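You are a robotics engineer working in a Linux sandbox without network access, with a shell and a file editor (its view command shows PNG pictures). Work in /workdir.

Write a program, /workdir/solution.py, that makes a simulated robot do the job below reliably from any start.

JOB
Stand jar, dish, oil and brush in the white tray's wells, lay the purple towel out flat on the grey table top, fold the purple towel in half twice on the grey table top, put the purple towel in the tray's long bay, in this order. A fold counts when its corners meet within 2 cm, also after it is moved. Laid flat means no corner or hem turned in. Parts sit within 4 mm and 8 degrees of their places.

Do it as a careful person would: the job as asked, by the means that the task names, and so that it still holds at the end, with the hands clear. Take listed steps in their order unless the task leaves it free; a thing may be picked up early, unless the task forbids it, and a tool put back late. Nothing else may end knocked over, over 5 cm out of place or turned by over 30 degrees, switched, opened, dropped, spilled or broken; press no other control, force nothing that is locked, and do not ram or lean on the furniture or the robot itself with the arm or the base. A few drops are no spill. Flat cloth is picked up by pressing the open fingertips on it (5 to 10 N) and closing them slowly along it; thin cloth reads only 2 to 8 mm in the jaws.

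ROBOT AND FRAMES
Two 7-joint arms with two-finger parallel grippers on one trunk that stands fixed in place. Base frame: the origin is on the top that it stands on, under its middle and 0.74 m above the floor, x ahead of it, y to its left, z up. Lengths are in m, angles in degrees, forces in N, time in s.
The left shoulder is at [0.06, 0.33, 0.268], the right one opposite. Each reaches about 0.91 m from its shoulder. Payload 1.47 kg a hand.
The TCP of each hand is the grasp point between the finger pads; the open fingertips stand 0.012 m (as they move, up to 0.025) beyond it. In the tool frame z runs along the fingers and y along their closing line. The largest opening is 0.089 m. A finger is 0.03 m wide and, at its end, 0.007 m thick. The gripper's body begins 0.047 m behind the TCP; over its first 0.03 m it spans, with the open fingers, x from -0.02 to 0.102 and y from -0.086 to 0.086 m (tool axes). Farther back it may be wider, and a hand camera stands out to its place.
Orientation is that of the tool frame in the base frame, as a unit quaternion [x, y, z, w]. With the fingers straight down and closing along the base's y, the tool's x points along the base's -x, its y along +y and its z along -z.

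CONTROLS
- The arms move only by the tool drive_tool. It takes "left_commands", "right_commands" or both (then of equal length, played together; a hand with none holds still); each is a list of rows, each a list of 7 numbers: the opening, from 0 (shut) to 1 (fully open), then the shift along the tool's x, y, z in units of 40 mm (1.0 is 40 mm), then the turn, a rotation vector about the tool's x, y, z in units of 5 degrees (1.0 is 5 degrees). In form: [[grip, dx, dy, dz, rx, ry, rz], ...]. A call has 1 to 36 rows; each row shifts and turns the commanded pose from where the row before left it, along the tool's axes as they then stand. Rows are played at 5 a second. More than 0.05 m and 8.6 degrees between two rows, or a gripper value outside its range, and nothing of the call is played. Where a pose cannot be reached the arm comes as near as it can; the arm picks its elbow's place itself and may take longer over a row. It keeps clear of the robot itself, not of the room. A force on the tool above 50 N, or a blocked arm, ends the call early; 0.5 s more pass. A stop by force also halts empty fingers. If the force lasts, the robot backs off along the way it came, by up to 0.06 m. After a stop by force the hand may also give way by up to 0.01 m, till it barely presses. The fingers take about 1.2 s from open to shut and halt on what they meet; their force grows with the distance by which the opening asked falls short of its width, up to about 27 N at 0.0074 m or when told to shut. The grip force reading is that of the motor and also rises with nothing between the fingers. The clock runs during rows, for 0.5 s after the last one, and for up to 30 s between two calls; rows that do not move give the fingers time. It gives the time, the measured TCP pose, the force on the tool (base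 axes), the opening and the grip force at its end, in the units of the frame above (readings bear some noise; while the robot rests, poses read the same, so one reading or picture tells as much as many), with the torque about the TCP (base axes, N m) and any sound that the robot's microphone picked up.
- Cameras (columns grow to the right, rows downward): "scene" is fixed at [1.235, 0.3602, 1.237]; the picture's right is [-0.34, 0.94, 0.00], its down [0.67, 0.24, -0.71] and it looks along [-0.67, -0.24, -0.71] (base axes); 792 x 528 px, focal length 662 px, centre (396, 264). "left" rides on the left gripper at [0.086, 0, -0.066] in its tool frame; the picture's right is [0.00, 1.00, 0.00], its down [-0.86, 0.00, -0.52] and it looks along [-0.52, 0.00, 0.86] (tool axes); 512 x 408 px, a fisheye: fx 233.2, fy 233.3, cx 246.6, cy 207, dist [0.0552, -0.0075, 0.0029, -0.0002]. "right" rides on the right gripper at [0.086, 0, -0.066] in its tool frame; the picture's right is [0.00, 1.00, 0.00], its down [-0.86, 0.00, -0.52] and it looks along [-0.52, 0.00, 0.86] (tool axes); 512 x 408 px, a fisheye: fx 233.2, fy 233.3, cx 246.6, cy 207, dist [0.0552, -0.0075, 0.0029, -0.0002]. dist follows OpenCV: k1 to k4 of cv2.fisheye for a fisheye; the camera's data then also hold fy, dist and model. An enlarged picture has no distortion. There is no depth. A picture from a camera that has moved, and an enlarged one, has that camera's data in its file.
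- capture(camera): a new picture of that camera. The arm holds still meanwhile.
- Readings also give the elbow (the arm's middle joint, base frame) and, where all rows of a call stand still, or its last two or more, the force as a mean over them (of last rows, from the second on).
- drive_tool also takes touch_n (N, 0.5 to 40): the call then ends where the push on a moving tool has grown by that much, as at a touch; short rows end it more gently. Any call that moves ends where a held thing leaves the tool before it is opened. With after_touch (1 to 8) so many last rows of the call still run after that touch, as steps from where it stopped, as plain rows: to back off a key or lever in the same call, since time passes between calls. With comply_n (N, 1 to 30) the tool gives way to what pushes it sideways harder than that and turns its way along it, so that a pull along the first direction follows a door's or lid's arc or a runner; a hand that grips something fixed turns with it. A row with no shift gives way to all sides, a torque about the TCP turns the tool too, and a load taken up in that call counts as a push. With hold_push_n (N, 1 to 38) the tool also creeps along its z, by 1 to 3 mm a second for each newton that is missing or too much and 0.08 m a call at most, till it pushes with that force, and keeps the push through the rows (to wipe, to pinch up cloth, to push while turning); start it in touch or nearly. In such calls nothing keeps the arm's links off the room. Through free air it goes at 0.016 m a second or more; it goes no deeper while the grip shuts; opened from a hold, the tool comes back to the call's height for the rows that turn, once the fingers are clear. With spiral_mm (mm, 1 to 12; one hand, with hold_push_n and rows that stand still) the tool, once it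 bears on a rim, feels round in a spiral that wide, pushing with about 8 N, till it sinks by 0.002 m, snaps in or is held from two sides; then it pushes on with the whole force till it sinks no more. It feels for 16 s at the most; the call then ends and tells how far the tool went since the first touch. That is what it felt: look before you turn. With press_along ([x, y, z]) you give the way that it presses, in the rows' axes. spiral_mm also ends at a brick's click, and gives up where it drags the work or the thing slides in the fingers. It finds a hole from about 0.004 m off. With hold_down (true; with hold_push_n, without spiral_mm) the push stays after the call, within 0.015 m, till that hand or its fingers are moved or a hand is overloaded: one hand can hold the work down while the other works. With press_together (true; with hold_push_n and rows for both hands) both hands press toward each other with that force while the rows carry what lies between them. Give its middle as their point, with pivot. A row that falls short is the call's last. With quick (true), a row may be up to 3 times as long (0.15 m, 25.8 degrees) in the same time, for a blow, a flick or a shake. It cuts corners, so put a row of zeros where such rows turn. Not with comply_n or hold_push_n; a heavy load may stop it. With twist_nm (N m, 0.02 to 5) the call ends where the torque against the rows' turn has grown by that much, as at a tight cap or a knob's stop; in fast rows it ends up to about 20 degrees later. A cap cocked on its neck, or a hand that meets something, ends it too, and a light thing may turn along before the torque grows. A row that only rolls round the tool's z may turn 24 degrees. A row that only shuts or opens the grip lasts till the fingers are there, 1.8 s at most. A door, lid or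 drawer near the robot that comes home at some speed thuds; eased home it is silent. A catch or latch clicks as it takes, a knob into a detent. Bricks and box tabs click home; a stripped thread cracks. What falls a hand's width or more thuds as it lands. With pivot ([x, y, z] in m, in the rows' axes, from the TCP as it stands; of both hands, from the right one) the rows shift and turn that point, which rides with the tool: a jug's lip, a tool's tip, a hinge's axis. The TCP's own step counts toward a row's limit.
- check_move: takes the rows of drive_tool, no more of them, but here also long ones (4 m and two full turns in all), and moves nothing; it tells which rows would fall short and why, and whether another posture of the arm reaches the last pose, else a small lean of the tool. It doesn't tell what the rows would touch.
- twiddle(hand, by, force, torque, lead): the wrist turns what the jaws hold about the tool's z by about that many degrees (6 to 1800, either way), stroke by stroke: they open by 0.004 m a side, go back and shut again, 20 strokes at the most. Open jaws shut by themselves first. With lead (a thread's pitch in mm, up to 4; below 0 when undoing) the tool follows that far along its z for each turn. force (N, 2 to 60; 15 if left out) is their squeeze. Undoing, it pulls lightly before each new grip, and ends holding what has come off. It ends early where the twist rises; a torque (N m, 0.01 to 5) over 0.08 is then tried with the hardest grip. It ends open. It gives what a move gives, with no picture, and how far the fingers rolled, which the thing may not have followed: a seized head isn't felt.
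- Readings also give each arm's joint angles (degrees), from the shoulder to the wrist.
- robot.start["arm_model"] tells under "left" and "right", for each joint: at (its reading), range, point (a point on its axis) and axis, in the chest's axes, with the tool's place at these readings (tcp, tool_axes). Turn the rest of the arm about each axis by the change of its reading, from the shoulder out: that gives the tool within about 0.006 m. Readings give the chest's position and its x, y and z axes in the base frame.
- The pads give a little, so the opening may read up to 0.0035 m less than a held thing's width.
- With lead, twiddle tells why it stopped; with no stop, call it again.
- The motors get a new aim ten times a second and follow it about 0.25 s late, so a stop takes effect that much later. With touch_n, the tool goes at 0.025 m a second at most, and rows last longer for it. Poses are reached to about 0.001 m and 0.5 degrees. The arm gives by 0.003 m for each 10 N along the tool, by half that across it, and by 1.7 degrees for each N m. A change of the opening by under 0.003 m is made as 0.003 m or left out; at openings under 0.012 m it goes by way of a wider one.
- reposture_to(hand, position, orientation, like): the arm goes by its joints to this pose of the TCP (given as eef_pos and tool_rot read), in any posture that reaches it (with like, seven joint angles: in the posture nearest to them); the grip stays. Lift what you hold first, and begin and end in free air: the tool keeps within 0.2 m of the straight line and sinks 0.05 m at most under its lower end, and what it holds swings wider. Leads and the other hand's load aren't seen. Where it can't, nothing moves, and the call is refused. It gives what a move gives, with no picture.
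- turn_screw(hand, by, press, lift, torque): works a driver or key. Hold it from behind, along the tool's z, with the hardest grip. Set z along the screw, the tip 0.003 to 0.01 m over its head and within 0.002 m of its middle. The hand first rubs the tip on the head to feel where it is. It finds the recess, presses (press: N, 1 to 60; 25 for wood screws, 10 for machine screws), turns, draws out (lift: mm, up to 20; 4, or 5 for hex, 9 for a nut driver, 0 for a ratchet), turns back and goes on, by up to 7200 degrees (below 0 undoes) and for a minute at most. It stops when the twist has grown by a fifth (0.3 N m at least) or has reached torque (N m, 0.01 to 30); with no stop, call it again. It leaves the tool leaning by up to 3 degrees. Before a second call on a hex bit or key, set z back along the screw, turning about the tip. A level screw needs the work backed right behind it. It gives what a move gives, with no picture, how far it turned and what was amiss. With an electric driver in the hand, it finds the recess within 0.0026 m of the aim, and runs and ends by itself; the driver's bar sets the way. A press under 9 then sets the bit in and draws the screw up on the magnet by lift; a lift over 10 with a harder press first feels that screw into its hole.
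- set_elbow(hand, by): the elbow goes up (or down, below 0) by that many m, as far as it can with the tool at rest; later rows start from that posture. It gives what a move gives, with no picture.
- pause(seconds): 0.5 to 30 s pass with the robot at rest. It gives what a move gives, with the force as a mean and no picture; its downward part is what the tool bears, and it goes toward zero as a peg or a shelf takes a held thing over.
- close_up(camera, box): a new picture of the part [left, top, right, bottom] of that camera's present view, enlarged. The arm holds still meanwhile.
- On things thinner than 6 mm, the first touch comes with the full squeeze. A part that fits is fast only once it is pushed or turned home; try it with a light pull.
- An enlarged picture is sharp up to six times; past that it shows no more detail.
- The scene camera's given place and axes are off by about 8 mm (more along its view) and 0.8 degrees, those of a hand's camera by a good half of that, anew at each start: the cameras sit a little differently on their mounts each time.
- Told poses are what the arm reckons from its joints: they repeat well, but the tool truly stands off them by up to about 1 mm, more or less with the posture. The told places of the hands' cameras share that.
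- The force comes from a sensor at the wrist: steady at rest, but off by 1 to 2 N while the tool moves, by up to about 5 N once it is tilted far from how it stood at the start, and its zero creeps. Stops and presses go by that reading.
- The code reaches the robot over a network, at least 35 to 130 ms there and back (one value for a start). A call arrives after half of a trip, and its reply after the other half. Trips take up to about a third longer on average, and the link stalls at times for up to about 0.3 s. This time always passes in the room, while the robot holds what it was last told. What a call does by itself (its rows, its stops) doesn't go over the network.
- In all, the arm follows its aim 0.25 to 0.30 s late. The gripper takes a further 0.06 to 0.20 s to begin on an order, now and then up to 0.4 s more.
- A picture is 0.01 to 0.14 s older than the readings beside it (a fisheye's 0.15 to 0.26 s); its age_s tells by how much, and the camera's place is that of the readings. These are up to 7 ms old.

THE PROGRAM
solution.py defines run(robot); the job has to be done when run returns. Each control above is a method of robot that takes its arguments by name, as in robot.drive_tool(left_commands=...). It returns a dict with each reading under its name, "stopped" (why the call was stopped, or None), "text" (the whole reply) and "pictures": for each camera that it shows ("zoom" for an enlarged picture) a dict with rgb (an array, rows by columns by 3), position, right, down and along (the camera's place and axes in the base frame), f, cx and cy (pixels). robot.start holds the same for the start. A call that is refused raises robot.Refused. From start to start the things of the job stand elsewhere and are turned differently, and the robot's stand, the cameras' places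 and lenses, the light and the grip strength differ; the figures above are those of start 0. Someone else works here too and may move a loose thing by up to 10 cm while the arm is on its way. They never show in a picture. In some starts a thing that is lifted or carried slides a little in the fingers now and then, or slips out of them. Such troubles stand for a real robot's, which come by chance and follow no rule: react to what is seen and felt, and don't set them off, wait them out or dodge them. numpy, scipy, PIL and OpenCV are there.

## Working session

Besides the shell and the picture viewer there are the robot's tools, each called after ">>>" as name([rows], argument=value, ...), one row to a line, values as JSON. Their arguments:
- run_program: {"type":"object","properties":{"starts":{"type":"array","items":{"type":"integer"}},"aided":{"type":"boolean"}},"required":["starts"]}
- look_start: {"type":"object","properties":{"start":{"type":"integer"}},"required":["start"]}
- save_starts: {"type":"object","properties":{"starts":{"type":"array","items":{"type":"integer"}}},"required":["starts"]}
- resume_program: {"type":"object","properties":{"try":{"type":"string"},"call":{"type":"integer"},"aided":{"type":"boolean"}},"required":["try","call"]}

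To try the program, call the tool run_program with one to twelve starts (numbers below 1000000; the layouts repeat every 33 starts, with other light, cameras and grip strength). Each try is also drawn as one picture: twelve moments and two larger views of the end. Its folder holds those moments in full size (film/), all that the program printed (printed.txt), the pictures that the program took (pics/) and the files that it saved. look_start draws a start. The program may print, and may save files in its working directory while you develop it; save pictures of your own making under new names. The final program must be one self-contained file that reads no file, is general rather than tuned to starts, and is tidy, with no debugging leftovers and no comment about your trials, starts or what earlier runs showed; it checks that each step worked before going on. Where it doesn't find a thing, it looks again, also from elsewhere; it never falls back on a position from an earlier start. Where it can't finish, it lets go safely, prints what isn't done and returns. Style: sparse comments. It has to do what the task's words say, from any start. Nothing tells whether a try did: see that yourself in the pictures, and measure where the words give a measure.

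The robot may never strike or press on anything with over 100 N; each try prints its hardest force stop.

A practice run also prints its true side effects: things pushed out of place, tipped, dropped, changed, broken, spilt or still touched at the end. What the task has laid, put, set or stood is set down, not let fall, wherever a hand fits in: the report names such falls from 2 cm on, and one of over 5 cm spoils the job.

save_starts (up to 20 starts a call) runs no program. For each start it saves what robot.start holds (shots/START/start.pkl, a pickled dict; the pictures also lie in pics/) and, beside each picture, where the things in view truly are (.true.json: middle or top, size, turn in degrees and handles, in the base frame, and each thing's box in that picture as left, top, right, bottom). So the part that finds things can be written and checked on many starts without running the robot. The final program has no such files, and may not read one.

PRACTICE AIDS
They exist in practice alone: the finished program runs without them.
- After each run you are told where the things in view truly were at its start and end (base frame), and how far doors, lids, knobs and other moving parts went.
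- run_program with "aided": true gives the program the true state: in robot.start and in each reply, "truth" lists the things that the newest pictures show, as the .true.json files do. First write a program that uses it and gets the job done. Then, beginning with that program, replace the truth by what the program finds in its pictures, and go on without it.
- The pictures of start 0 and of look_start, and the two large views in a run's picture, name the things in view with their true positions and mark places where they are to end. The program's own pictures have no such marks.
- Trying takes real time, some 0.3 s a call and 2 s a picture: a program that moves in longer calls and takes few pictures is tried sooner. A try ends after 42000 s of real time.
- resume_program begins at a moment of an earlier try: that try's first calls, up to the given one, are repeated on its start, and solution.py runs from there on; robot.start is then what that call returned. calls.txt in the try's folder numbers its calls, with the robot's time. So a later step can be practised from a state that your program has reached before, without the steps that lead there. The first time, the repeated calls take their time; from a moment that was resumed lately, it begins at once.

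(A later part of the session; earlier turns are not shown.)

```bash
cd /workdir; cat dev/job3.py dev/job4.py dev/job5.py
```

```text
class TowelWork(WellWork):
    def __init__(self, robot):
        super().__init__(robot)
        self.towel = None

    def outline(self, hand, xy, z, close=False):
        """The towel seen from two sides, so that what stands up from the table shows."""
        height, target = (0.25, at(xy, 0.02)) if close else (0.3, None)
        shifts = sorted((vec(0, -0.07), vec(0, 0.07)), key=lambda s: np.linalg.norm(xy + s - self.pos(hand)[:2]))
        return Shape([self.look(hand, xy + s, height, 0, target, 110) for s in shifts], z)

    def see_towel(self, z=0.004):
        """The whole outline, looked for where the towel was last and then around."""
        places = [vec(0.47, -0.36), LAYOUT, vec(0.4, 0.32), vec(0.22, -0.05)]
        places = places if self.towel is None else [self.towel] + places
        for _ in range(7):
            xy = places.pop(0)
            hand = nearer_hand(xy - (0, 0.06))
            shape = self.outline(hand, xy, z)
            off = np.linalg.norm(shape.middle - xy)
            if shape.whole and off < 0.12:
                self.towel = shape.middle
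                close = self.outline(hand, shape.middle, z, True) if shape.radius < 0.15 else shape
                return close if close.whole else shape
            if shape.cover > 0.03 and off > 0.02:
                places.insert(0, shape.middle)
            if not places:
                break
        raise Failed("the towel is nowhere to be seen")

    def sharpen(self, hand, corner, shape):
        """Where the outermost edges at a corner cross, measured from straight above."""
        heading = 90 if hand == "right" else -90
        view = self.look(hand, corner - way(heading) * CAMERA[0], 0.16, heading, at(corner, 0), 70)
        points = Grid(corner - 0.035, corner + 0.035, 0.0005).points(shape.z)
        cloth = points[ndimage.binary_opening(view.sample(points, view.purple) > 0.5, iterations=2)]
        outward = np.array([w * np.sign(w @ (corner - shape.middle)) for w in shape.frame()[1:3]])
        beyond = (cloth[:, :2] - corner) @ outward.T
        beyond = beyond[(beyond > -0.025).all(1)].max(0, initial=-1)
        if np.abs(beyond).max() > 0.028:
            raise Failed("the towel's corner is not where it was")
        return corner + beyond @ outward

    def pinch(self, pinches, push=8):
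        """Pinches with one hand or both; tells whether all of them hold cloth."""
        paths = {}
        for hand in sorted(pinches, key=lambda h: abs(self.pos(h)[1])):
            pinch = pinches[hand]
            p, R = pinch.pose(pinch.opening, 0.006)
            self.travel(hand, p - pinch.run_in + UP * 0.095, R, pinch.opening, clear=0.16)
            paths[hand] = [(p - pinch.run_in + UP * 0.02, R), (p - pinch.run_in, R), (p - pinch.run_in, R), (p, R)]
        self.follow(paths, 0.1)
        level = {}
        for hand, pinch in pinches.items():
            p, R = pinch.pose(pinch.opening)
            self.go(hand, p, R, touch_n=4)
            level[hand] = 0.001 + max(self.pos(hand)[2] - p[2], 0)
        self.follow({h: [(*p.pose(w, level[h]), w) for w in p.closing()] for h, p in pinches.items()}, hold_push_n=push)
        return self.holds(pinches)

    def holds(self, hands):
        return all(self.width(hand) > 0.001 for hand in hands)

    def move_cloth(self, paths, speed):
        """Follows the paths; tells whether the hands got to their ends with the cloth."""
        legs = [{h: path[part] for h, path in paths.items()} for part in (slice(1), slice(1, None))]
        return all(not self.follow(leg, speed) and self.holds(leg) for leg in legs)

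    def release(self, hands, opening):
        """Opens the fingers, draws them back along themselves and rises."""
        self.fingers({h: max(opening, self.opening[h]) for h in hands}, steps=2, rest=2)
        paths = {}
        for h in hands:
            back, R = self.pos(h) - self.rot(h)[:, 2] * 0.04, self.rot(h)
            paths[h] = [(back, R), (at(back, max(back[2], 0.15)), tool(split(R)[0]))]
        self.follow(paths, 0.12)

    def stroke_off(self, ways, z, opening):
        """Opens the leading fingers; the trailing ones then smooth the pinched edge out as the hands leave."""
        stroke = [(opening / 2 - 0.004, z + 0.002)] * 2 + [(0.03, z), (opening + 0.03, z), (opening + 0.035, z + 0.02)]
        paths = {}
        for h, out in ways.items():
            tips, R = (self.pos(h) + self.rot(h)[:, 2] * 0.025)[:2], tool(split(self.rot(h))[0])
            paths[h] = [(*tips_at(tips + f * out, height, R), opening) for f, height in stroke]
        self.follow(paths, 0.04)
        self.follow({h: [(at(self.pos(h), 0.15), self.rot(h))] for h in ways}, 0.15)

    def hands_off(self):
        """Lets go of the cloth, after lowering what hangs from a hand."""
        for hand in HANDS:
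            if self.is_shut(hand) and self.holds([hand]) and self.pos(hand)[2] > 0.09:
                low = at((self.pos(hand)[:2] + LAYOUT) / 2, 0.07)
                self.go(hand, low, tool(split(self.rot(hand))[0]), speed=0.15)
        low = [h for h in HANDS if self.is_shut(h) or self.pos(h)[2] < 0.09]
        if low:
            self.release(low, 0.04)

    def lay(self, pinches):
        """Lifts the towel by both hands, draws it taut and lays it down; gives the span between the hands."""
        out = {"left": 1, "right": -1}
        edge = self.pos("left")[:2] - self.pos("right")[:2]
        side = 1 if sum(p.inward for p in pinches.values()) @ perp(edge) > 0 else -1
        span, hang = np.clip(np.linalg.norm(edge), 0.28, 0.35), SHORT - 0.03
        R = {h: tool(np.copysign(90, self.rot(h)[:2, 0] @ edge)) for h in HANDS}

        def bar(steps):
            """Places of both hands; x counts from where the held edge is to end."""
            return {h: [tips_at(LAYOUT + vec(side * (SHORT / 2 - 0.017 + x), out[h] * span / 2), z, R[h])
                        for x, z in steps] for h in HANDS}

        raised = [(-0.19, hang + 0.05)]
        if not self.move_cloth({h: [(self.pos(h) + UP * 0.06, self.rot(h))] + p for h, p in bar(raised).items()}, 0.15):
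            return 0
        span = np.hypot(SHORT, LONG) - 0.055
        self.follow(bar(raised), touch_n=3.5)
        span = np.linalg.norm(self.pos("left") - self.pos("right")) - 0.006
        if span > LONG - 0.01:
            side, hang = -1, 0.21
        self.towel = LAYOUT
        steps = [(-hang - 0.06, hang + 0.05), (-hang - 0.02, hang + 0.005), (-0.045, 0.025), (-0.025, 0.011), (0, 0.009)]
        if not (self.holds(HANDS) and self.move_cloth(bar(steps), 0.15)):
            return 0
        if span < LONG - 0.01:
            self.stroke_off({h: vec(side, 0.2 * out[h]) for h in HANDS}, 0.007, 0.036)
        return span

    def spread(self, pinches):
        """Lays the towel out by two corners. If they prove opposite, the right hand changes to a third one."""
        if self.lay(pinches) < LONG - 0.01:
            return
        self.release(["right"], 0.04)
        held = self.pos("left")[:2]
        for tip in self.outline("right", LAYOUT - (0, 0.16), 0.006).corners():
            if tip.p[0] > held[0] + 0.1 and abs(np.linalg.norm(tip.p - held) - LONG + 0.03) < 0.05:
                pinches = {"right": Pinch.at_corner("right", tip, held)}
                if pinches["right"].possible("right") and self.pinch(pinches):
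                    self.lay(pinches)
                return

    def slide(self, shape, shift, swing):
        """Slides and turns the towel as it lies, under the right hand's fingertips."""
        lead = max(((shape.line - shape.middle) @ unit(shift)).max() - 0.07, 0)
        cloth = shape.grid.points(0)[ndimage.distance_transform_edt(shape.mask) > 0.02][:, :2]
        spot = cloth[np.argmin(np.linalg.norm(cloth - shape.middle - lead * unit(shift), axis=1))]
        heading = wrap(2 * bearing(shift) - swing - 90) / 2 + 45
        self.use("right")
        self.travel("right", at(spot, 0.09), tool(heading), 0.08)
        self.go("right", at(spot, 0.014), touch_n=4)
        self.go("right", self.pos("right") + at(shift, 0), tool(heading + swing), speed=0.08)
        self.go("right", at(self.pos("right"), 0.16))
        self.towel = shape.middle + shift

    def draw_out(self, corner, other):
        """The left hand draws a corner away from another, which the right hand then takes; gives its pinch."""
        pinch = Pinch.at_corner("left", corner, other.p)
        self.use("left")
        if not self.pinch({"left": pinch}):
            return None
        goal = vec(0.5, other.p[1] + 0.33)
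        swing = wrap(bearing(other.p - goal) - bearing(corner.edge_to(other.p)[0]))
        path = [tips_at(pinch.held + f * (goal - pinch.held), z, tool(pinch.heading + min(1.5 * f, 1) * swing))
                for f, z in ((0.03, 0.04), (0.4, 0.12), (1, 0.08))]
        self.towel = (goal + other.p) / 2
        if not self.move_cloth({"left": path}, 0.1):
            return None
        for tip in self.outline("right", other.p - (0, 0.07), 0.004).corners():
            pinch = Pinch.at_corner("right", tip, goal)
            if np.linalg.norm(tip.p - other.p) < 0.12 and tip.flaw < CLEAN + 1 and pinch.possible("right"):
                return pinch
        return None

    def first_hold(self, shape, turn_no):
        """A pinch for the right hand: at a corner that lies on the table, else anywhere on the outline."""
        options = []
        for corner in shape.corners()[:4]:
            pinches = [Pinch.at_corner("right", corner, corner.p + edge) for edge in corner.edges]
            pinches.sort(key=lambda p: self.room.read(self.room.floor, p.edge - p.inward * 0.02))
            options += [p for p in pinches if p.possible("right") and corner.flaw < CLEAN + 1][:1]
        if options and turn_no % 4 < 3:
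            return options[turn_no % len(options)]
        n = len(shape.line)
        for i in np.argsort(np.linalg.norm(shape.line - vec(0.45, -0.3), axis=1))[::10]:
            along = unit(shape.line[(i + 8) % n] - shape.line[i - 8])
            inward = perp(along) * (1 if shape.read(shape.mask, shape.line[i] + 0.012 * perp(along)) else -1)
            pinch = Pinch("heap", shape.line[i], inward, bearing(along * np.sign(along @ way(radial("right", shape.line[i])))))
            if pinch.possible("right"):
                return pinch
        raise Failed("the towel is out of reach")

    def unravel(self, shape, turn_no):
        """Hung by one corner and trailed over the table, the towel offers the opposite one to the other hand."""
        self.use("right")
        first = self.first_hold(shape, turn_no)
        if not self.pinch({"right": first}):
            return
        here, x = self.pos("right"), LAYOUT[0] + 0.02
        hang = [(here + UP * 0.05, self.rot("right")), (handy("right", here, 0.25), tool(20)),
                (vec(x, 0.06, 0.53), tool(60, 30, 40)), (vec(x, 0.0, 0.46), tool(60, 20, 40)),
                (vec(x, -0.19, 0.25), tool(70)), (vec(x, -0.42, 0.045), tool(70, 20, 90))]
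        self.towel = vec(x, -0.2)
        if not self.move_cloth({"right": hang}, 0.18):
            return
        shape = self.outline("left", vec(x, 0.04), 0.004)
        tips = [c for c in shape.corners() if c.p[1] > shape.line[:, 1].max() - 0.04]
        tip = tips[0] if tips else Corner(shape.line[np.argmax(shape.line[:, 1])], (way(-45), way(-135)), 9)
        pinches = {"left": Pinch.at_corner("left", tip, self.pos("right"))}
        if pinches["left"].possible("left") and self.pinch(pinches):
            self.spread(pinches)

    def flatten(self, shape, turn_no):
        """One step towards a flat towel."""
        pairs = shape.pairs()
        shift = (HEAP_PLACE if shape.cover < 0.6 else LAYOUT) - shape.middle
        for a, b in pairs if np.linalg.norm(shift) < 0.1 or shape.cover > 0.6 else []:
            pinches = {"left": Pinch.at_corner("left", a, b.p), "right": Pinch.at_corner("right", b, a.p)}
            apart = a.p[1] - b.p[1] > 0.27
            if (apart or b.p[1] < -0.04) and all(p.possible(h) for h, p in pinches.items()):
                pinches = pinches if apart else {"right": self.draw_out(a, b)}
                if pinches["right"] and self.pinch(pinches):
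                    self.spread(pinches)
                return
        swing = np.clip(wrap(-100 - bearing(pairs[0][1].p - pairs[0][0].p)), -45, 45) if pairs else 0
        if pairs and (np.linalg.norm(shift) > 0.03 or abs(swing) > 25):
            self.slide(shape, shift, swing)
        else:
            self.unravel(shape, turn_no)

    def square_up(self, shape, goal):
        """Both hands slide the flat towel by its leading corners."""
        middle, across, long_way, _ = shape.frame()
        lead = np.copysign(SHORT / 2 - 0.05, goal[0] - middle[0])
        paths = {}
        for hand in sorted(HANDS, key=lambda h: abs(self.pos(h)[1])):
            out = (LONG / 2 - 0.045) * (1 if hand == "left" else -1)
            spot = middle + across * lead + long_way * out
            self.travel(hand, at(spot, 0.06), tool(bearing(-long_way * out)), 0.04, clear=0.16)
            self.go(hand, at(spot, 0.02), touch_n=4)
            paths[hand] = [(at(goal + (lead, out * 1.01), self.pos(hand)[2]), tool(-np.copysign(90, out)))]
        self.follow(paths, 0.05)
        self.follow({h: [(at(self.pos(h), 0.15), self.rot(h))] for h in HANDS}, 0.12)
        self.towel = goal

    def fold_once(self, shape):
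        """Both hands bring the far long edge over onto the near one."""
        quad = shape.quad()
        if np.abs(quad - LAYOUT).max(0)[0] > SHORT / 2 + 0.024 or abs(shape.middle[1] - LAYOUT[1]) > 0.035:
            return self.square_up(shape, LAYOUT)
        near_right, far_right, far_left, near_left = (
            self.sharpen(hand, corner, shape) for hand, corner in zip(("right", "right", "left", "left"), quad))
        along = unit(far_right - far_left)
        inward = -perp(along)
        ends = {"left": (far_left, near_left, along), "right": (far_right, near_right, -along)}
        pinches = {h: Pinch("one ply", far + CORNER_IN * e, inward, bearing(e)) for h, (far, _, e) in ends.items()}
        if not all(p.possible(h) for h, p in pinches.items()):
            return self.square_up(shape, LAYOUT + inward * 0.012)
        if not self.pinch(pinches):
            return
        # share of the way, height, lean, and how much the hands draw apart
        sweep = [(0.1, 0.03, -10, 0.001), (0.25, 0.066, 0, 0.002), (0.5, 0.082, 0, 0.002),
                 (0.78, 0.066, 0, 0.002), (0.98, 0.035, 0, 0.002), (1, 0.017, 0, 0.001)]
        paths = {}
        for h, (_, near, e) in ends.items():
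            a, b = pinches[h].held, near - inward * 0.045 + CORNER_IN * e + along * PLY_SHIFT
            paths[h] = [tips_at(a + (b - a) * f - e * apart, z, tool(bearing(e), lean, bearing(-inward)))
                        for f, z, lean, apart in sweep]
        if self.move_cloth(paths, 0.1):
            self.stroke_off({h: inward for h in HANDS}, 0.015, 0.05)
            self.towel = shape.middle + inward * SHORT / 4
        else:
            self.fold_back(pinches, 0.008)

    def fold_back(self, pinches, z):
        """Takes what is left in the fingers back to where it came from."""
        self.follow({h: [tips_at(p.spot, z, tool(p.heading))] for h, p in pinches.items()}, 0.1)
        self.stroke_off({h: -p.inward for h, p in pinches.items()}, z, 0.036)

    def fold_again(self, shape):
        """The right hand brings the left end over onto the right one; the left pins it while it lets go and smooths it."""
        _, across, long_way, _ = shape.frame()
        right, left = (self.sharpen("right", corner, shape) for corner in shape.quad()[[0, 3]])
        pinch = Pinch("two plies", left + across * 0.035, -long_way, bearing(-across))
        if not pinch.possible("right"):
            return self.slide(shape, -long_way * 0.03, 0)
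        if not self.pinch({"right": pinch}):
            return
        a, b = pinch.held, right + across * 0.032 + long_way * 0.049
        sweep = [(0.07, 0.042, -20), (0.24, 0.107, 0), (0.5, 0.135, 20), (0.75, 0.107, 40), (0.93, 0.055, 50),
                 (1, 0.034, 50), (1, 0.022, 50)]
        path = [tips_at(a + (b - a) * f, z, tool(pinch.heading, lean, bearing(long_way))) for f, z, lean in sweep]
        self.towel = shape.middle - long_way * LONG / 4
        if not self.move_cloth({"right": path}, 0.1):
            return
        spot = right + across * 0.06 + long_way * 0.118
        self.travel("left", at(spot, 0.07), tool(bearing(long_way)), 0.06)
        self.go("left", at(spot, 0.02), touch_n=5)
        R = self.rot("right")
        upper = R[:, 1] * np.sign(R[2, 1])
        self.go("right", self.pos("right") + upper * (0.034 - self.width("right")) / 2, R, 0.034, speed=0.03)
        self.release(["right"], 0.034)
        stroke = [(*tips_at(right + across * 0.024 + long_way * y, z, R), 0)
                  for y, z in ((0.0, 0.1), (0.072, 0.055), (0.07, 0.025), (-0.012, 0.025))]
        self.follow({"right": stroke[:2]}, 0.1)
        self.follow({"right": stroke[2:]}, 0.04)
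        self.release(["right"], 0.02)
        self.go("left", at(spot, 0.15), speed=0.1)

    def stow(self, shape):
        """The left hand draws the packet by its last crease over the tray's end into the bay."""
        middle, _, long_way, size = shape.frame()
        pinch = Pinch("crease", middle + long_way * size[1] / 2, -long_way, bearing(-perp(long_way)))
        self.use("left")
        if not self.pinch({"left": pinch}, push=6):
            return
        ahead = perp(way(self.tray[2]))

        def pose(xy, z, towards, lean=15):
            return tips_at(xy, z, tool(bearing(-perp(towards)), lean, bearing(towards)))

        level = self.pos("left")[2] - pinch.pose(0)[0][2]
        path = [pose(pinch.held, level + 0.025, long_way, -20), pose(pinch.held + long_way * 0.01, level + 0.03, long_way)]
        path += [pose(on_tray(self.tray, (0, y)), z, ahead) for y, z in ((-0.215, 0.06), (-0.03, 0.06), (0.025, 0.04), (0.043, 0.02))
                 if y > min(off_tray(self.tray, pinch.held)[1] + 0.01, 0.04)]
        self.towel = on_tray(self.tray, (0, -0.036))
        if self.move_cloth({"left": path}, 0.08):
            self.go("left", self.pos("left") + at(ahead, 0) * 0.012, opening=0.04, speed=0.03)
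            self.fingers({"left": 0.04}, rest=1)
            self.go("left", self.pos("left") + UP * 0.12, speed=0.1)


class Job(TowelWork):
    def __init__(self, robot):
        super().__init__(robot)
        self.folds = None  # the folds found good since the towel lay flat
        self.turns = 0

    def get_bearings(self):
        self.find_tray()
        for hand in HANDS:
            if not self.fix[hand].any():
                self.calibrate(hand)

    def stand_things(self):
        self.move_tray(TRAY_TO_FILL)
        self.fill_wells()

    def fold_towel(self):
        self.move_tray(TRAY_ASIDE)
        self.room.survey(self.tray)
        for _ in range(12):
            shape = self.see_towel({None: 0.004, 0: 0.008}.get(self.folds, 0.014))
            if shape.is_flat(0.016):
                self.folds = 0
                self.fold_once(shape)
            elif self.folds is not None and shape.is_folded(1):
                self.folds = 1
                self.fold_again(shape)
            elif self.folds and shape.is_folded(2):
                self.folds = 2
                return
            else:
                self.folds = None
                self.flatten(shape, self.turns)
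                self.turns += 1
            self.hands_off()
        raise Failed("the towel would not lie flat" if self.folds is None else "the towel's corners would not meet")

    def in_bay(self, shape):
        spots = off_tray(self.tray, shape.line)
        return np.all(spots > BAY[0] - 0.004) and np.all(spots < BAY[1] + 0.004)

    def stow_towel(self):
        shape = self.see_towel(0.014)
        middle, _, long_way, _ = shape.frame()
        if off_tray(self.tray, shape.line)[:, 1].max() < -TRAY_HALF[1] or abs(self.tray[2]) > 30:
            ahead = np.clip(bearing(long_way), 82, 98)
            self.move_tray(at(np.clip(middle + long_way * 0.105 + way(ahead) * 0.26, *TRAY_ROOM), ahead - 90))
            shape = self.see_towel(0.014)
        if not self.in_bay(shape):
            self.stow(shape)
            self.hands_off()
            self.find_tray()
        self.check_towel()

    def check_towel(self):
        shape = self.see_towel(0.018)
        if not self.in_bay(shape):
            raise Failed("the towel does not lie within the bay")
        if not shape.is_folded(2):
            raise Failed("the folds have come apart")

    def tidy_up(self):
        self.fill_wells()
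        if self.tray_home is not None:
            self.move_tray(self.tray_home, -np.sign(off_tray(self.tray, self.towel)[0]))
        self.towel = on_tray(self.tray, (0, -0.036))
        self.check_towel()
        self.check_wells()
        if self.empty_wells:
            raise Failed("not in its well: " + ", ".join(self.empty_wells))

    def withdraw(self):
        """Sets down whatever is held and takes the hands out of the way."""
        for hand in HANDS:
            if self.towel is None and self.is_shut(hand) and self.holds([hand]):
                self.go(hand, at(self.pos(hand), 0.026), touch_n=3)
                self.let_go(hand, self.width(hand) + 0.02)
        self.hands_off()
        for hand in sorted(HANDS, key=lambda h: -self.pos(h)[2]):
            self.park(hand)

    def attempt(self, step, tries):
        """Runs a step until it works; gives what stood in its way otherwise."""
        for _ in range(tries):
            try:
                return step()
            except (Failed, self.robot.Refused) as error:
                trouble = str(error)
                if step != self.withdraw:
                    self.attempt(self.withdraw, 2)
        return trouble


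def run(robot):
    job = Job(robot)
    steps = [("finding the tray", job.get_bearings), ("standing the things in the wells", job.stand_things),
             ("laying the towel flat and folding it", job.fold_towel), ("putting the towel in the bay", job.stow_towel),
             ("sliding the tray back and checking it", job.tidy_up), ("taking the hands away", job.withdraw)]
    for k, (_, step) in enumerate(steps):
        trouble = job.attempt(step, 3)
        if trouble:
            print(f"Not done: {', '.join(name for name, _ in steps[k:])} ({trouble}).")
            return
    print("Done.")
```

```bash
cd /workdir; cat dev/motion.py dev/cam.py dev/colours.py
```

```text
import numpy as np
import cv2
from scipy import ndimage
from scipy.optimize import least_squares
from scipy.spatial.transform import Rotation

HANDS = ("left", "right")
SHOULDER = {"left": np.array([0.06, 0.33]), "right": np.array([0.06, -0.33])}
FULL_OPEN = 0.0887
ELBOW_BACK = -0.115  # a screen stands right behind the table
UP = np.array([0.0, 0.0, 1.0])


class Failed(Exception):
    pass


# ---------------------------------------------------------------- geometry

def vec(*a):
    return np.array(a, float)


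def unit(v):
    return np.asarray(v, float) / (np.linalg.norm(v) + 1e-12)


def at(xy, z):
    return vec(xy[0], xy[1], z)


def bearing(v):
    return float(np.degrees(np.arctan2(v[1], v[0])))


def way(deg):
    return vec(np.cos(np.radians(deg)), np.sin(np.radians(deg)))


def wrap(deg):
    return (deg + 180.0) % 360.0 - 180.0


def perp(v):
    return vec(-v[1], v[0])


def turn(rotvec):
    return Rotation.from_rotvec(rotvec).as_matrix()


def tool(heading, lean=0.0, toward=0.0):
    """Fingers down with the camera side at `heading`, then the tips swung by `lean` to `toward`."""
    c, s = way(heading)
    upright = np.array([[c, s, 0], [s, -c, 0], [0, 0, -1.0]])
    return turn(np.radians(lean) * at(-perp(way(toward)), 0)) @ upright


def split(R):
    """The heading and the swing (a level rotation vector) that make up a tool orientation."""
    axis = np.cross(-UP, R[:, 2])
    swing = unit(axis) * np.arctan2(np.linalg.norm(axis), -R[2, 2])
    return bearing((turn(-swing) @ R)[:, 0]), swing


def tip_reach(width):
    """How far the fingertips stand beyond the TCP at this opening."""
    return float(np.interp(width, [0, 0.013, 0.026, 0.04, 0.062, 0.075, 0.089],
                           [0.0245, 0.0251, 0.025, 0.0241, 0.0205, 0.017, 0.0123]))


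# ---------------------------------------------------------------- arms

def plain_posture(hand, p, R):
    """The joint angles that reach a pose with the elbow upright, and how many degrees they have to spare."""
    z = R[:, 2]
    head = p - 0.247 * z - at(SHOULDER[hand], 0.268)
    upper, fore = 0.2977, 0.3512
    crank = unit(at(head, 0) - z * (at(head, 0) @ z))
    for _ in range(6):
        wrist = head - 0.076 * crank
        out = at(unit(wrist[:2]), 0)
        reach = np.linalg.norm(wrist)
        span = np.clip(reach, 0.06, 0.648)
        rise = np.arctan2(wrist @ out, wrist[2]) - np.arccos((upper ** 2 + span ** 2 - fore ** 2) / (2 * upper * span))
        j2 = np.degrees(rise) - 10.2
        j4 = 202.9 - np.degrees(np.arccos((upper ** 2 + fore ** 2 - span ** 2) / (2 * upper * fore)))
        c, s = way(180 - j2 - j4)
        forearm, under = s * out - c * UP, -c * out - s * UP
        change = unit(forearm - z * (forearm @ z)) - crank
        crank = unit(crank + 0.75 * change)
    side = 1 if hand == "right" else -1
    j5 = side * np.degrees(np.arctan2(z @ np.cross(UP, out), z @ under))
    j6 = np.degrees(np.arccos(np.clip(forearm @ z, -1, 1)))
    j7 = side * np.degrees(np.arctan2(np.cross(crank, R[:, 0]) @ z, crank @ R[:, 0]))
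    rearmost = SHOULDER[hand][0] + min(upper * np.sin(rise) * out[0], head[0] - 0.08)
    spare = min(177 - j4, j6 - 12, 150 - j6, 110 - abs(j5), 170 - abs(j7),
                (0.635 - reach) * 400, (rearmost - ELBOW_BACK) * 400, 40 - 1000 * np.linalg.norm(change))
    return [float(x) for x in (side * bearing(out), j2, 0, j4, j5, j6, j7)], spare


def in_reach(hand, p, R):
    return plain_posture(hand, p, R)[1] > 0


def other_hand(hand):
    return HANDS[hand == "left"]


def nearer_hand(xy):
    return "left" if xy[1] > 0.05 else "right"


def radial(hand, xy):
    return bearing(np.asarray(xy)[:2] - SHOULDER[hand])


def handy(hand, xy, z):
    """The nearest place to this one that the upright tool reaches with ease."""
    d = np.asarray(xy)[:2] - SHOULDER[hand]
    return at(SHOULDER[hand] + unit(d) * np.clip(np.linalg.norm(d), 0.29, 0.70 - 0.28 * max(z - 0.05, 0)), z)


def between(hand, a, b):
    """Poses on the line from a to b, and their whole turn; it takes the way round that the last joint allows."""
    (p0, R0), (p1, R1) = a, b
    (h0, s0), (h1, s1) = split(R0), split(R1)
    az0, az1 = radial(hand, p0), radial(hand, p1)
    sweep = wrap(h1 - h0) if abs(wrap(h1 - h0)) < 20 else wrap(az1 - az0) + wrap(h1 - az1) - wrap(h0 - az0)
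    angle = abs(sweep) + np.degrees(np.linalg.norm(s1 - s0))
    return (lambda t: (p0 + t * (p1 - p0), turn(s0 + t * (s1 - s0)) @ tool(h0 + t * sweep))), angle


def arc(hand, a, b, bulge=0.0):
    """Poses from a to b that go round the shoulder rather than past it."""
    line = between(hand, a, b)[0]
    r0, r1 = (np.linalg.norm(p[:2] - SHOULDER[hand]) for p, _ in (a, b))
    az0, az1 = radial(hand, a[0]), radial(hand, b[0])
    poses = []
    for t in np.linspace(0, 1, 13)[1:]:
        p, R = line(t)
        r = r0 + t * (r1 - r0) + bulge * np.sin(np.pi * t ** 0.7)
        poses.append((at(SHOULDER[hand] + r * way(az0 + t * wrap(az1 - az0)), p[2]), R))
    return poses


def best_arc(hand, a, b):
    """The arc that suits the arm best, and the degrees that it has to spare."""
    arcs = [arc(hand, a, b, bulge) for bulge in (0, 0.05, 0.1, 0.16)]
    spares = [min(6, *(plain_posture(hand, p + UP * 0.08, R)[1] for p, R in poses)) for poses in arcs]
    return arcs[int(np.argmax(spares))], max(spares)


class Arms:
    def __init__(self, robot):
        self.robot = robot
        self.state = dict(robot.start)
        self.opening = {h: min(robot.start[h + "_grip_width"], FULL_OPEN) for h in HANDS}

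    def call(self, name, **args):
        reply = getattr(self.robot, name)(**args)
        self.state.update({k: v for k, v in reply.items() if k != "pictures"})
        return reply

    def pos(self, hand):
        return np.array(self.state[hand + "_eef_pos"], float)

    def rot(self, hand):
        return Rotation.from_quat(self.state[hand + "_tool_rot"]).as_matrix()

    def width(self, hand):
        return self.state[hand + "_grip_width"]

    def is_shut(self, hand):
        return self.opening[hand] < 0.016

    def rows(self, paths, speed, spin=7.5):
        """paths: hand -> waypoints (position, orientation[, opening]), the same number for each hand."""
        pose = {h: (self.pos(h), self.rot(h)) for h in paths}
        opening = dict(self.opening)
        rows = {h: [] for h in paths}
        for k in range(len(next(iter(paths.values())))):
            legs, n = {}, 1
            for h in paths:
                p, R = paths[h][k][:2]
                legs[h], angle = between(h, pose[h], (np.asarray(p, float), R))
                n = max(n, int(np.ceil(np.linalg.norm(p - pose[h][0]) / (speed / 5) - 0.05)),
                        int(np.ceil(angle / spin)))
            for h in paths:
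                first = opening[h]
                opening[h] = paths[h][k][2] if len(paths[h][k]) > 2 else first
                for i in range(1, n + 1):
                    (p0, R0), (p, R) = pose[h], legs[h](i / n)
                    grip = np.clip((first + (opening[h] - first) * i / n) / FULL_OPEN, 0, 1)
                    spun = Rotation.from_matrix(R0.T @ R).as_rotvec(degrees=True)
                    rows[h].append([float(x) for x in (grip, *(R0.T @ (p - p0) / 0.04), *(spun / 5))])
                    pose[h] = (p, R)
        return rows

    def play(self, rows, **options):
        """Plays the rows; returns why they were stopped, or None."""
        n = len(next(iter(rows.values())))
        for i in range(0, n, 36):
            reply = self.call("drive_tool", **{h + "_commands": r[i:i + 36] for h, r in rows.items()}, **options)
            for h, r in rows.items():
                self.opening[h] = r[i:i + 36][-1][0] * FULL_OPEN
            if reply["stopped"]:
                return reply["stopped"]
        return None

    def follow(self, paths, speed=0.22, **options):
        return self.play(self.rows(paths, speed), **options)

    def go(self, hand, p, R=None, opening=None, speed=0.22, **options):
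        point = (p, self.rot(hand) if R is None else R) + (() if opening is None else (opening,))
        return self.follow({hand: [point]}, speed, **options)

    def fingers(self, openings, steps=1, rest=0, **options):
        rows = {}
        for h, w in openings.items():
            ramp = list(np.linspace(self.opening[h], w, steps + 1)[1:]) + [w] * rest
            rows[h] = [[float(np.clip(x / FULL_OPEN, 0, 1))] + [0.0] * 6 for x in ramp]
        return self.play(rows, **options)

    def settle(self, hand, p, R):
        """Goes to a pose in free air by the joints, into the plain elbow-up posture."""
        quat = Rotation.from_matrix(R).as_quat()
        try:
            self.call("reposture_to", hand=hand, position=[float(x) for x in p],
                      orientation=[float(x) for x in quat], like=plain_posture(hand, p, R)[0])
        except self.robot.Refused:
            self.follow({hand: best_arc(hand, (self.pos(hand), self.rot(hand)), (p, R))[0]})

    def travel(self, hand, p, R, opening=None, clear=0.2):
        """Rises above what stands on the table, crosses over and comes down to a pose."""
        here = self.pos(hand)
        if here[2] < clear - 0.02:
            self.go(hand, at(here, clear), speed=0.18)
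        over = at(p, max(p[2], clear))
        self.settle(hand, over, R)
        if over[2] > p[2] or (opening is not None and abs(opening - self.opening[hand]) > 0.003):
            self.go(hand, p, R, opening)
        self.confirm(hand, p, R)

    def confirm(self, hand, p, R, within=0.006):
        off = Rotation.from_matrix(self.rot(hand).T @ R).magnitude()
        if np.linalg.norm(self.pos(hand) - p) > within or off > np.radians(4):
            raise Failed(f"the {hand} hand did not reach its place")


# ---------------------------------------------------------------- cameras

CAMERA = vec(0.086, 0.0, -0.066)


class View:
    """A picture with its camera; `fix` (turn, shift in the camera's axes) corrects the told mounting."""

    def __init__(self, pic, fix=np.zeros(6), hand=None):
        self.hand = hand
        self.cache = {}
        self.rgb = np.asarray(pic["rgb"])
        self.f = vec(pic["f"], pic.get("fy", pic["f"]))
        self.centre = vec(pic["cx"], pic["cy"]) - 0.5
        self.dist = np.asarray(pic["dist"], float) if pic.get("model") == "fisheye" else None
        u, _, vt = np.linalg.svd(np.array([pic["right"], pic["down"], pic["along"]], float).T)
        self.told = (u @ vt, np.array(pic["position"], float))
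        self.mount(fix)

    def mount(self, fix):
        self.fix = np.array(fix)
        self.axes = self.told[0] @ turn(fix[:3])
        self.origin = self.told[1] + self.told[0] @ fix[3:]

    def _bend(self, t):
        return t * (1 + sum(k * t ** (2 * i + 2) for i, k in enumerate(self.dist)))

    def project(self, points):
        c = (np.asarray(points, float) - self.origin) @ self.axes
        if self.dist is None:
            flat = c[..., :2] / np.maximum(c[..., 2:], 1e-4)
        else:
            r = np.linalg.norm(c[..., :2], axis=-1, keepdims=True) + 1e-12
            flat = c[..., :2] / r * self._bend(np.minimum(np.arctan2(r, c[..., 2:]), 1.6))
        return flat * self.f + self.centre

    def rays(self, pixels):
        flat = (np.asarray(pixels, float) - self.centre) / self.f
        if self.dist is None:
            c = np.concatenate([flat, np.ones_like(flat[..., :1])], -1)
        else:
            r = np.linalg.norm(flat, axis=-1, keepdims=True) + 1e-12
            table = np.linspace(0, 1.6, 400)
            t = np.interp(r, self._bend(table), table)
            c = np.concatenate([flat / r * np.sin(t), np.cos(t)], -1)
        return c / np.linalg.norm(c, axis=-1, keepdims=True) @ self.axes.T

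    def on_plane(self, pixels, z):
        d = self.rays(pixels)
        return self.origin + d * (z - self.origin[2]) / np.minimum(d[..., 2:], -1e-3)

    def sees(self, points, margin=0):
        uv = self.project(points)
        h, w = self.rgb.shape[:2]
        ok = (uv > margin).all(-1) & (uv[..., 0] < w - 1 - margin) & (uv[..., 1] < h - 1 - margin)
        return ok if self.dist is None else ok & (np.linalg.norm(uv - self.centre, axis=-1) < 255 - margin)

    def behind_hand(self, points):
        """Whether the camera's own gripper may stand in the line of sight."""
        if self.hand is None:
            return np.zeros(np.shape(points)[:-1], bool)
        R, width = self.hand
        d = (np.asarray(points) - self.origin) @ R
        x, y = (CAMERA[k] + d[..., k] / np.maximum(d[..., 2], 1e-4) * (tip_reach(width) - CAMERA[2]) for k in (0, 1))
        return (x < -0.07) | ((x < 0.023) & (np.abs(y) > width / 2 - 0.006))

    def light(self):
        if "light" not in self.cache:
            self.cache["light"] = np.log(self.rgb.astype(np.float32).mean(2) + 30)
        return self.cache["light"]

    def sample(self, points, image=None):
        uv = self.project(points).astype(np.float32)
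        return cv2.remap(self.rgb if image is None else image, uv[..., 0], uv[..., 1], cv2.INTER_LINEAR)


class Grid:
    """A level raster over the table: rows run along x, columns along y."""

    def __init__(self, low, high, cell):
        self.low, self.cell = vec(*low[:2]), cell
        self.shape = tuple(np.ceil((vec(*high[:2]) - self.low) / cell).astype(int))

    def points(self, z):
        i, j = np.indices(self.shape)
        return np.dstack([self.low[0] + i * self.cell, self.low[1] + j * self.cell, np.full(self.shape, z)])

    def metres(self, cols_rows):
        return self.low + np.asarray(cols_rows, float)[..., ::-1] * self.cell

    def cells(self, xy):
        return ((np.asarray(xy)[..., :2] - self.low) / self.cell)[..., ::-1]


# ---------------------------------------------------------------- colours

# Shades of each material against the table's grey: log red/green, log blue/green, log brightness, their spreads.
SHADES = {
    "table": [(0, 0, 0.02, .016, .014, .13), (0.01, 0, -0.5, .025, .02, .35)],
    "white": [(0.12, -0.06, 0.1, .05, .02, .2), (0.05, -0.03, 0.3, .03, .02, .13)],
    "board": [(0.26, -0.05, 0.05, .06, .018, .25), (0.20, -0.03, 0.24, .03, .014, .1)],
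    "towel": [(0.32, 0.42, -0.6, .09, .13, .5), (0.37, 0.51, -0.13, .04, .06, .16)],
    "black": [(0.18, -0.05, -1.7, .1, .11, .27), (0.05, -0.03, -1.45, .045, .04, .33)],
    "gold": [(0.34, -0.55, -0.75, .035, .06, .22), (0.34, -0.43, -0.4, .11, .07, .22)],
    "glare": [(0.11, -0.26, 0.35, .03, .08, .13)],
    "blue": [(-0.12, 0.15, -0.2, .05, .03, .18), (-0.01, 0.11, -0.13, .06, .028, .16)],
    "amber": [(0.49, -0.85, -0.6, .09, .17, .23), (0.33, -1.06, -0.22, .05, .1, .13), (0.25, -0.8, -0.05, .045, .15, .14)],
    "copper": [(0.47, -0.24, -0.64, .04, .033, .19), (0.53, -0.2, -0.42, .12, .03, .19), (0.33, -0.15, -0.37, .06, .035, .3)],
    "bristle": [(0.21, 0.02, -0.05, .04, .022, .25), (0.14, 0.01, 0.3, .03, .017, .12)],
}


def tints(rgb):
    r, g, b = np.moveaxis(np.log(np.asarray(rgb, np.float32) + 12), -1, 0)
    return np.stack([r - g, b - g, (r + g + b) / 3], -1)


def table_grey(view, tray):
    points = Grid(TABLE[0], TABLE[1], 0.006).points(0)
    bare = view.sees(points, 3) & ~view.behind_hand(points)
    bare &= ~over_tray(tray, points, 0.01)
    tint = tints(view.sample(points))[bare]
    tint = tint[(np.abs(tint[:, :2]) < 0.17).all(1) & (tint[:, 2] > 3.8)]
    return np.median(tint, axis=0) if len(tint) > 30 else vec(0, 0, 4.9)


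def classify(view, tray):
    """Gives the view, for each material, a map of the chance that a pixel shows it."""
    tint = (tints(cv2.GaussianBlur(view.rgb, (0, 0), 0.8)) - table_grey(view, tray)).astype(np.float32)
    like = {}
    for name, shades in SHADES.items():
        like[name] = sum((1 + (((tint - s[:3]) / s[3:]) ** 2).sum(-1) / 8) ** -5.5 / s[3:].prod()
                         for s in np.array(shades, np.float32)) / len(shades)
    total = sum(like.values())
    view.purple = np.minimum(tint[..., 0] / 0.36, tint[..., 1] / 0.48)
    view.chance = {name: (x / total).astype(np.float32) for name, x in like.items()}
    spots = view.on_plane(np.dstack(np.indices(total.shape)[::-1]), TRAY_TOP)
    view.chance["china"] = np.where(over_tray(tray, spots), 0.5 * view.chance["white"], view.chance["white"])
    return view
```

```bash
cd /workdir; cat dev/rec.py dev/e32.py dev/v.py dev/e35.py dev/v3.py; ls runs/070_start24 | head -30; ls runs/070_start24/pics | wc -l; grep -n "calibrated" runs/070_start24/log.txt
```

```text
import pickle, traceback, time
T0=time.time()
np.set_printoptions(precision=4, suppress=True, linewidth=250)
LOG=open('log.txt','w')
def log(*a): print(*a,file=LOG,flush=True)
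TN={'jar':'hand cream jar','dish':'dappen dish','oil':'cuticle oil bottle','brush':'dust brush'}
def mm(x): return np.round(np.asarray(x)*1000).astype(int).tolist()
class Rec(Base):
    D=[]; tag=''; T={}; n=0; limit=1e9; ang=0
    def force(self,h): return np.array(self.state[h+'_wrist_force'])
    def now(self): return '[%d %.0fs %.0fm]'%(self.n,self.state['time'],(time.time()-T0)/60)
    def call(self,name,**a):
        if self.state['time']>self.limit: raise RuntimeError('time limit')
        try: o=super().call(name,**a)
        except self.robot.Refused as e:
            log('!! refused',self.now(),name,e); raise
        finally: Rec.n+=1
        if (o.get('stopped') and 'changed by as much' not in o['stopped']) or 'leant' in o['text'] or 'short' in o['text']: log('!!',self.now(),name,(o.get('stopped') or '')[:110],[l for l in o['text'].split('\n') if 'leant' in l or 'short' in l])
        if name=='drive_tool' and a.get('touch_n')==3.5: log(' taut',bool(o['stopped']),'%.3f'%np.linalg.norm(self.pos('left')-self.pos('right')),np.round(self.force('left'),1),np.round(self.force('right'),1))
        if name in('capture','close_up'):
            for t in o.get('truth') or []: self.T[t['name']]=t
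            pic=dict(list(o['pictures'].values())[0]); pic['jpg']=cv2.imencode('.jpg',pic.pop('rgb'),[1,96,cv2.IMWRITE_JPEG_SAMPLING_FACTOR,0x111111])[1]
            self.D.append(dict(tag=self.tag,n=self.n,cam=a['camera'],pic=pic,truth=o.get('truth'),state={k:v for k,v in self.state.items() if k not in('truth','text','arm_model')},fix=self.fix.get(a['camera']),tray=self.tray))
        return o
    def tagged(self,tag,f,*a,**k):
        old,self.tag=self.tag,tag
        try: return f(*a,**k)
        finally: self.tag=old
    def err(self,th):
        t=self.T.get(TN[th.name])
        return '%s e%s tilt %.0f/%s'%(th.name,mm(th.middle-t['centre']),np.degrees(np.arccos(th.axis[2])),t['tilt']) if t and th.foot is not None else th.name+' %s'%(th.foot is not None and mm(th.middle))
    def calibrate(self,h):
        super().calibrate(h); log('calibrated',self.now(),h,repr(self.fix[h]))
    def move_tray(self,goal,*a,**k):
        r=self.tagged('tray',super().move_tray,goal,*a,**k); log('tray',self.now(),self.tray,'from',r); return r
    def survey(self,hand,xy):
        self.tagged('items',super().survey,hand,xy)
        log('survey',self.now(),xy[:2],*['| '+self.err(t)+' %.2f'%t.match(t.views,t.foot[None],t.axis[None])[0] for t in self.loose() if t.views])
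    def still_there(self,hand,th):
        ok=self.tagged('hover',super().still_there,hand,th)
        log(' hover',ok,self.err(th),bool(th.views) and '%.2f'%th.match(th.views[-1:],th.foot[None],th.axis[None])[0]); return ok
    def shut_on(self,g):
        ok=super().shut_on(g); hd=split(g.R)[0]
        if g.score or not ok: log(' shut',self.now(),g.hand,g.thing.name,ok,'w %.1f'%(self.width(g.hand)*1000),'sc %.0f hd %.0f lean %.0f pitch %.0f'%(g.score,hd,np.degrees(np.arcsin(g.R[:2,2]@way(hd))),np.degrees(np.arctan2(g.axis[0],-g.axis[2]))),'dz %.1f'%((self.pos(g.hand)-g.p)[2]*1000))
        return ok
    def carry(self,g,p,R):
        ok=super().carry(g,p,R)
        if g.score or not ok: log(' carried',ok,mm(p),'hd %.0f'%split(R)[0],'miss',mm(self.pos(g.hand)-p),'j',np.round(self.state[g.hand+'_joint angles']))
        return ok
    def check_wells(self):
        self.tagged('wells',super().check_wells); log('wells',self.now(),self.tray,'empty',self.empty_wells,*['| '+self.err(t) for n,t in self.room.things.items() if n not in self.empty_wells][-1:])
    def put_back(self,g): log('!! put back'); super().put_back(g)
    def tt(self):
        t=self.T.get('purple towel')
        if not t: return ''
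        C=np.array(t['own_corners']); return 'TRUE %s top %d open %.2f spread %.0f'%(mm(C),t['top_z']*1000,t['lies_open'],1000*np.linalg.norm(C[:,None,:2]-C[None,:,:2],axis=-1).max())
    def outline(self,*a,**k):
        s=self.tagged('towel',super().outline,*a,**k); self.D[-1]['z']=s.z
        if s.cover>0.03:
            T=self.T.get('purple towel'); C=np.array(T['own_corners']) if T else np.full((4,3),9.)
            def lab(c):
                e=np.linalg.norm(C[:,:2]-c.p,axis=1); k=e.argmin(); return '%s%.1f'%('[%d e%d]'%(k,e[k]*1000) if e[k]<0.015 else 'x',c.flaw)
            log('outline',self.now(),'' if s.whole else 'PART','cover %.2f'%s.cover,'size',mm(s.frame()[3]),'sides',mm(s.sides()),'dent',mm(s.dent()),*[lab(c) for c in s.corners()[:5]],'|',self.tt())
        return s
    def pinch(self,P,*a,**k):
        ok=super().pinch(P,*a,**k); log(' pinch',self.now(),ok,*['%s %s hd %.0f w %.1f/%.0f dz %.0f'%(h,mm(p.edge),p.heading,self.width(h)*1000,self.state[h+'_gripper_force'],(self.pos(h)-p.pose(0)[0])[2]*1000) for h,p in P.items()]); return ok
    def move_cloth(self,P,s):
        ok=super().move_cloth(P,s); log(' moved cloth',self.now(),ok,*['%s w %.1f/%.0f miss %s'%(h,self.width(h)*1000,self.state[h+'_gripper_force'],mm(self.pos(h)-P[h][-1][0])) for h in P]); return ok
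    def sharpen(self,h,c,sh):
        r=self.tagged('corner',super().sharpen,h,c,sh); T=self.T.get('purple towel')
        if T: log(' sharp',h,mm(r),'was',mm(c-r),'true',*[mm(q-at(r,0)) for q in np.array(T['own_corners']) if np.linalg.norm(q[:2]-r)<0.04])
        return r
    def lay(self,*a):
        r=super().lay(*a); log(' laid %.3f'%r); return r
    def scene(self,box=(130,230,470,490)): self.tagged('scene',self.call,'close_up',camera='scene',box=list(box))
    def gaps(self,tag):
        C=np.array(self.T['purple towel']['own_corners']); a=C[0]-C[3]; n=unit(np.array(self.T['purple towel']['centre'])[:2]-C[:,:2].mean(0))
        ang=self.tray[2] if tag[0] in 'SH' else self.ang; Q=turn(vec(0,0,-np.radians(ang))); C=C@Q.T
        log(tag,self.now(),'z',mm(C[:,2]),'1-0',mm(C[1]-C[0]),'2-3',mm(C[2]-C[3]),*(['c0',mm(C[0]),'c3',mm(C[3])] if tag[0]=='O' else []),*(['0-3',mm(C[0]-C[3]),'SPREAD',mm(np.linalg.norm(C[:,None,:2]-C[None,:,:2],axis=-1).max())] if tag[0]!='O' else []))
    def mark(self,tag):
        self.tagged('mark',self.call,'close_up',camera='scene',box=[130,230,470,490]); self.gaps(tag)
    def save(self): pickle.dump(self.D,open('views.pkl','wb'))
_ta=tray_agrees
def tray_agrees(*a):
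    r=_ta(*a); log(' agrees %.2f'%r); return r
class Dev(Rec):
    def attempt(self,step,tries):
        def logged():
            try: return step()
            except (Failed,self.robot.Refused) as e: log('!! failed',self.now(),step.__name__,e,'@',[f.name for f in traceback.extract_tb(e.__traceback__)][1:]); raise
        return super().attempt(step if step==self.withdraw else logged,tries)
    def fold_once(self,s): log('FLAT',self.now()); self.ang=bearing(s.frame()[1]); super().fold_once(s)
    def fold_again(self,s): self.gaps('ONCE'); super().fold_again(s)
    def stow(self,s): self.gaps('S0'); super().stow(s)
    def slide(self,s,d,a): log(' slide',mm(d),'%.0f'%a); super().slide(s,d,a)
    def square_up(self,*a): log(' square up'); super().square_up(*a)
    def unravel(self,*a): log(' unravel'); super().unravel(*a)
    def check_towel(self):
        try: return super().check_towel()
        finally: self.gaps('STOWED' if abs(self.tray[2])<12 else 'HOME')
def run(robot):
    A=Dev(robot); A.limit=LIMIT
    try:
        for step in (A.get_bearings,A.stand_things,A.fold_towel,A.stow_towel,A.tidy_up,A.withdraw):
            if step==A.stand_things:
                vary(A,int(A.tray[0]*1e6))
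                if not ITEMS: continue
            t=A.attempt(step,3 if ITEMS or step!=A.tidy_up else 1)
            if t: print('NOT DONE',t[:40]); break
    except Exception:
        log(traceback.format_exc()); print('EXC',traceback.format_exc()[-100:])
    finally: A.save()
ITEMS=True; LIMIT=2500
def vary(A,k): A.k=k
def _rep(A,tag):
    A.tagged('mark',A.call,'close_up',camera='scene',box=[200,200,620,480]); t=A.T['purple towel']
    C=np.array(t['own_corners'])
    if tag=='r0' or not hasattr(A,'order'): A.order=np.argsort(C[:,2])
    C=C[A.order]; D=C[:,None]-C[None]
    log('REP',tag,mm(C[0]),mm(C[1:]-C[0]),'xy',mm(np.linalg.norm(D[...,:2],axis=-1).max()),'3d',mm(np.linalg.norm(D,axis=-1).max()),'mid',mm(off_tray(A.tray,np.array(t['centre']))-(0,-0.036)))
_rl=Dev.release
def release(A,hands,opening):
    _rl(A,hands,opening)
    if opening in (0.034,0.02): _rep(A,'r0' if opening==0.034 else 'r1')
Dev.release=release
_ft=Dev.fold_towel
def fold_towel(A):
    _ft(A); _rep(A,'r2')
    if ASKEW and A.k%2:
        g=np.random.default_rng(A.k); A.slide(A.see_towel(0.014),0.09*way(g.uniform(0,360)),g.choice([-1,1])*g.uniform(15,35)); _rep(A,'mv')
Dev.fold_towel=fold_towel
_wd=Dev.tidy_up
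def tidy_up(A): _wd(A); _rep(A,'end')
Dev.tidy_up=tidy_up
ASKEW=True
def run(robot):
    A=Rec(robot); h='right'
    def rep(tag):
        A.call('capture',camera='scene')
        C=np.array(A.T['purple towel']['own_corners']); C=C[np.argsort(C[:,2])] if not hasattr(A,'order') else C[A.order]
        if not hasattr(A,'order'): A.order=np.argsort(np.array(A.T['purple towel']['own_corners'])[:,2])
        D=C[:,None]-C[None]
        print(tag,mm(C[0]),mm(C[1:]-C[0]),'xy',mm(np.linalg.norm(D[...,:2],axis=-1).max()),'3d',mm(np.linalg.norm(D,axis=-1).max()),'top',mm(A.T['purple towel']['top_z']))
        return C
    try:
        C=rep('start'); c=C[0,:2]
        act(A,h,c,rep)
    except Exception: print(traceback.format_exc()[-300:])
def act(A,h,c,rep):
    R=tool(0)
    def side():
        A.go(h,at(c+(0.01,-0.03),0.12),tool(-110),FULL_OPEN); A.go(h,at(c+(0.01,-0.03),0.06)); A.shot(h,at(c+(0.03,0.03),0.015),110); A.go(h,at(c+(-0.02,-0.07),0.12))
    A.travel(h,at(c,0.15),tool(-60))
    for z in (0.026,0.023,0.020):
        A.follow({h:[(*tips_at(c+(0.02,0.12),0.06,R),0.0),tips_at(c+(0.02,0.12),z+0.01,R)]}); A.follow({h:[tips_at(c+(0.02,0.10),z,R),tips_at(c+(0.02,-0.01),z,R),tips_at(c+(0.02,-0.012),0.06,R)]},0.04); A.fingers({h:0},rest=10); rep('stroke %.3f'%z)
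    for tag,d,F in (('corner',(0.015,0.012),6),):
        A.go(h,at(c+d,0.1),R,0.0); A.go(h,at(c+d,0.065)); A.go(h,at(c+d,0.03),touch_n=F); z=A.pos(h)[2]-0.0245
        A.fingers({h:0},rest=3); A.go(h,at(c+d,0.1),speed=0.05); A.fingers({h:0},rest=10); rep(tag+' z%.0f'%(z*1000))
    side()
calls.txt
film
film.png
log.txt
pics
printed.txt
solution.py
views.pkl
504
1:calibrated [16 32s 1m] left array([-0.0015, -0.0037, -0.0011, -0.0007,  0.0049, -0.    ])
2:calibrated [29 56s 2m] right array([ 0.002 , -0.0063, -0.0001, -0.0004, -0.0019,  0.0079])
```

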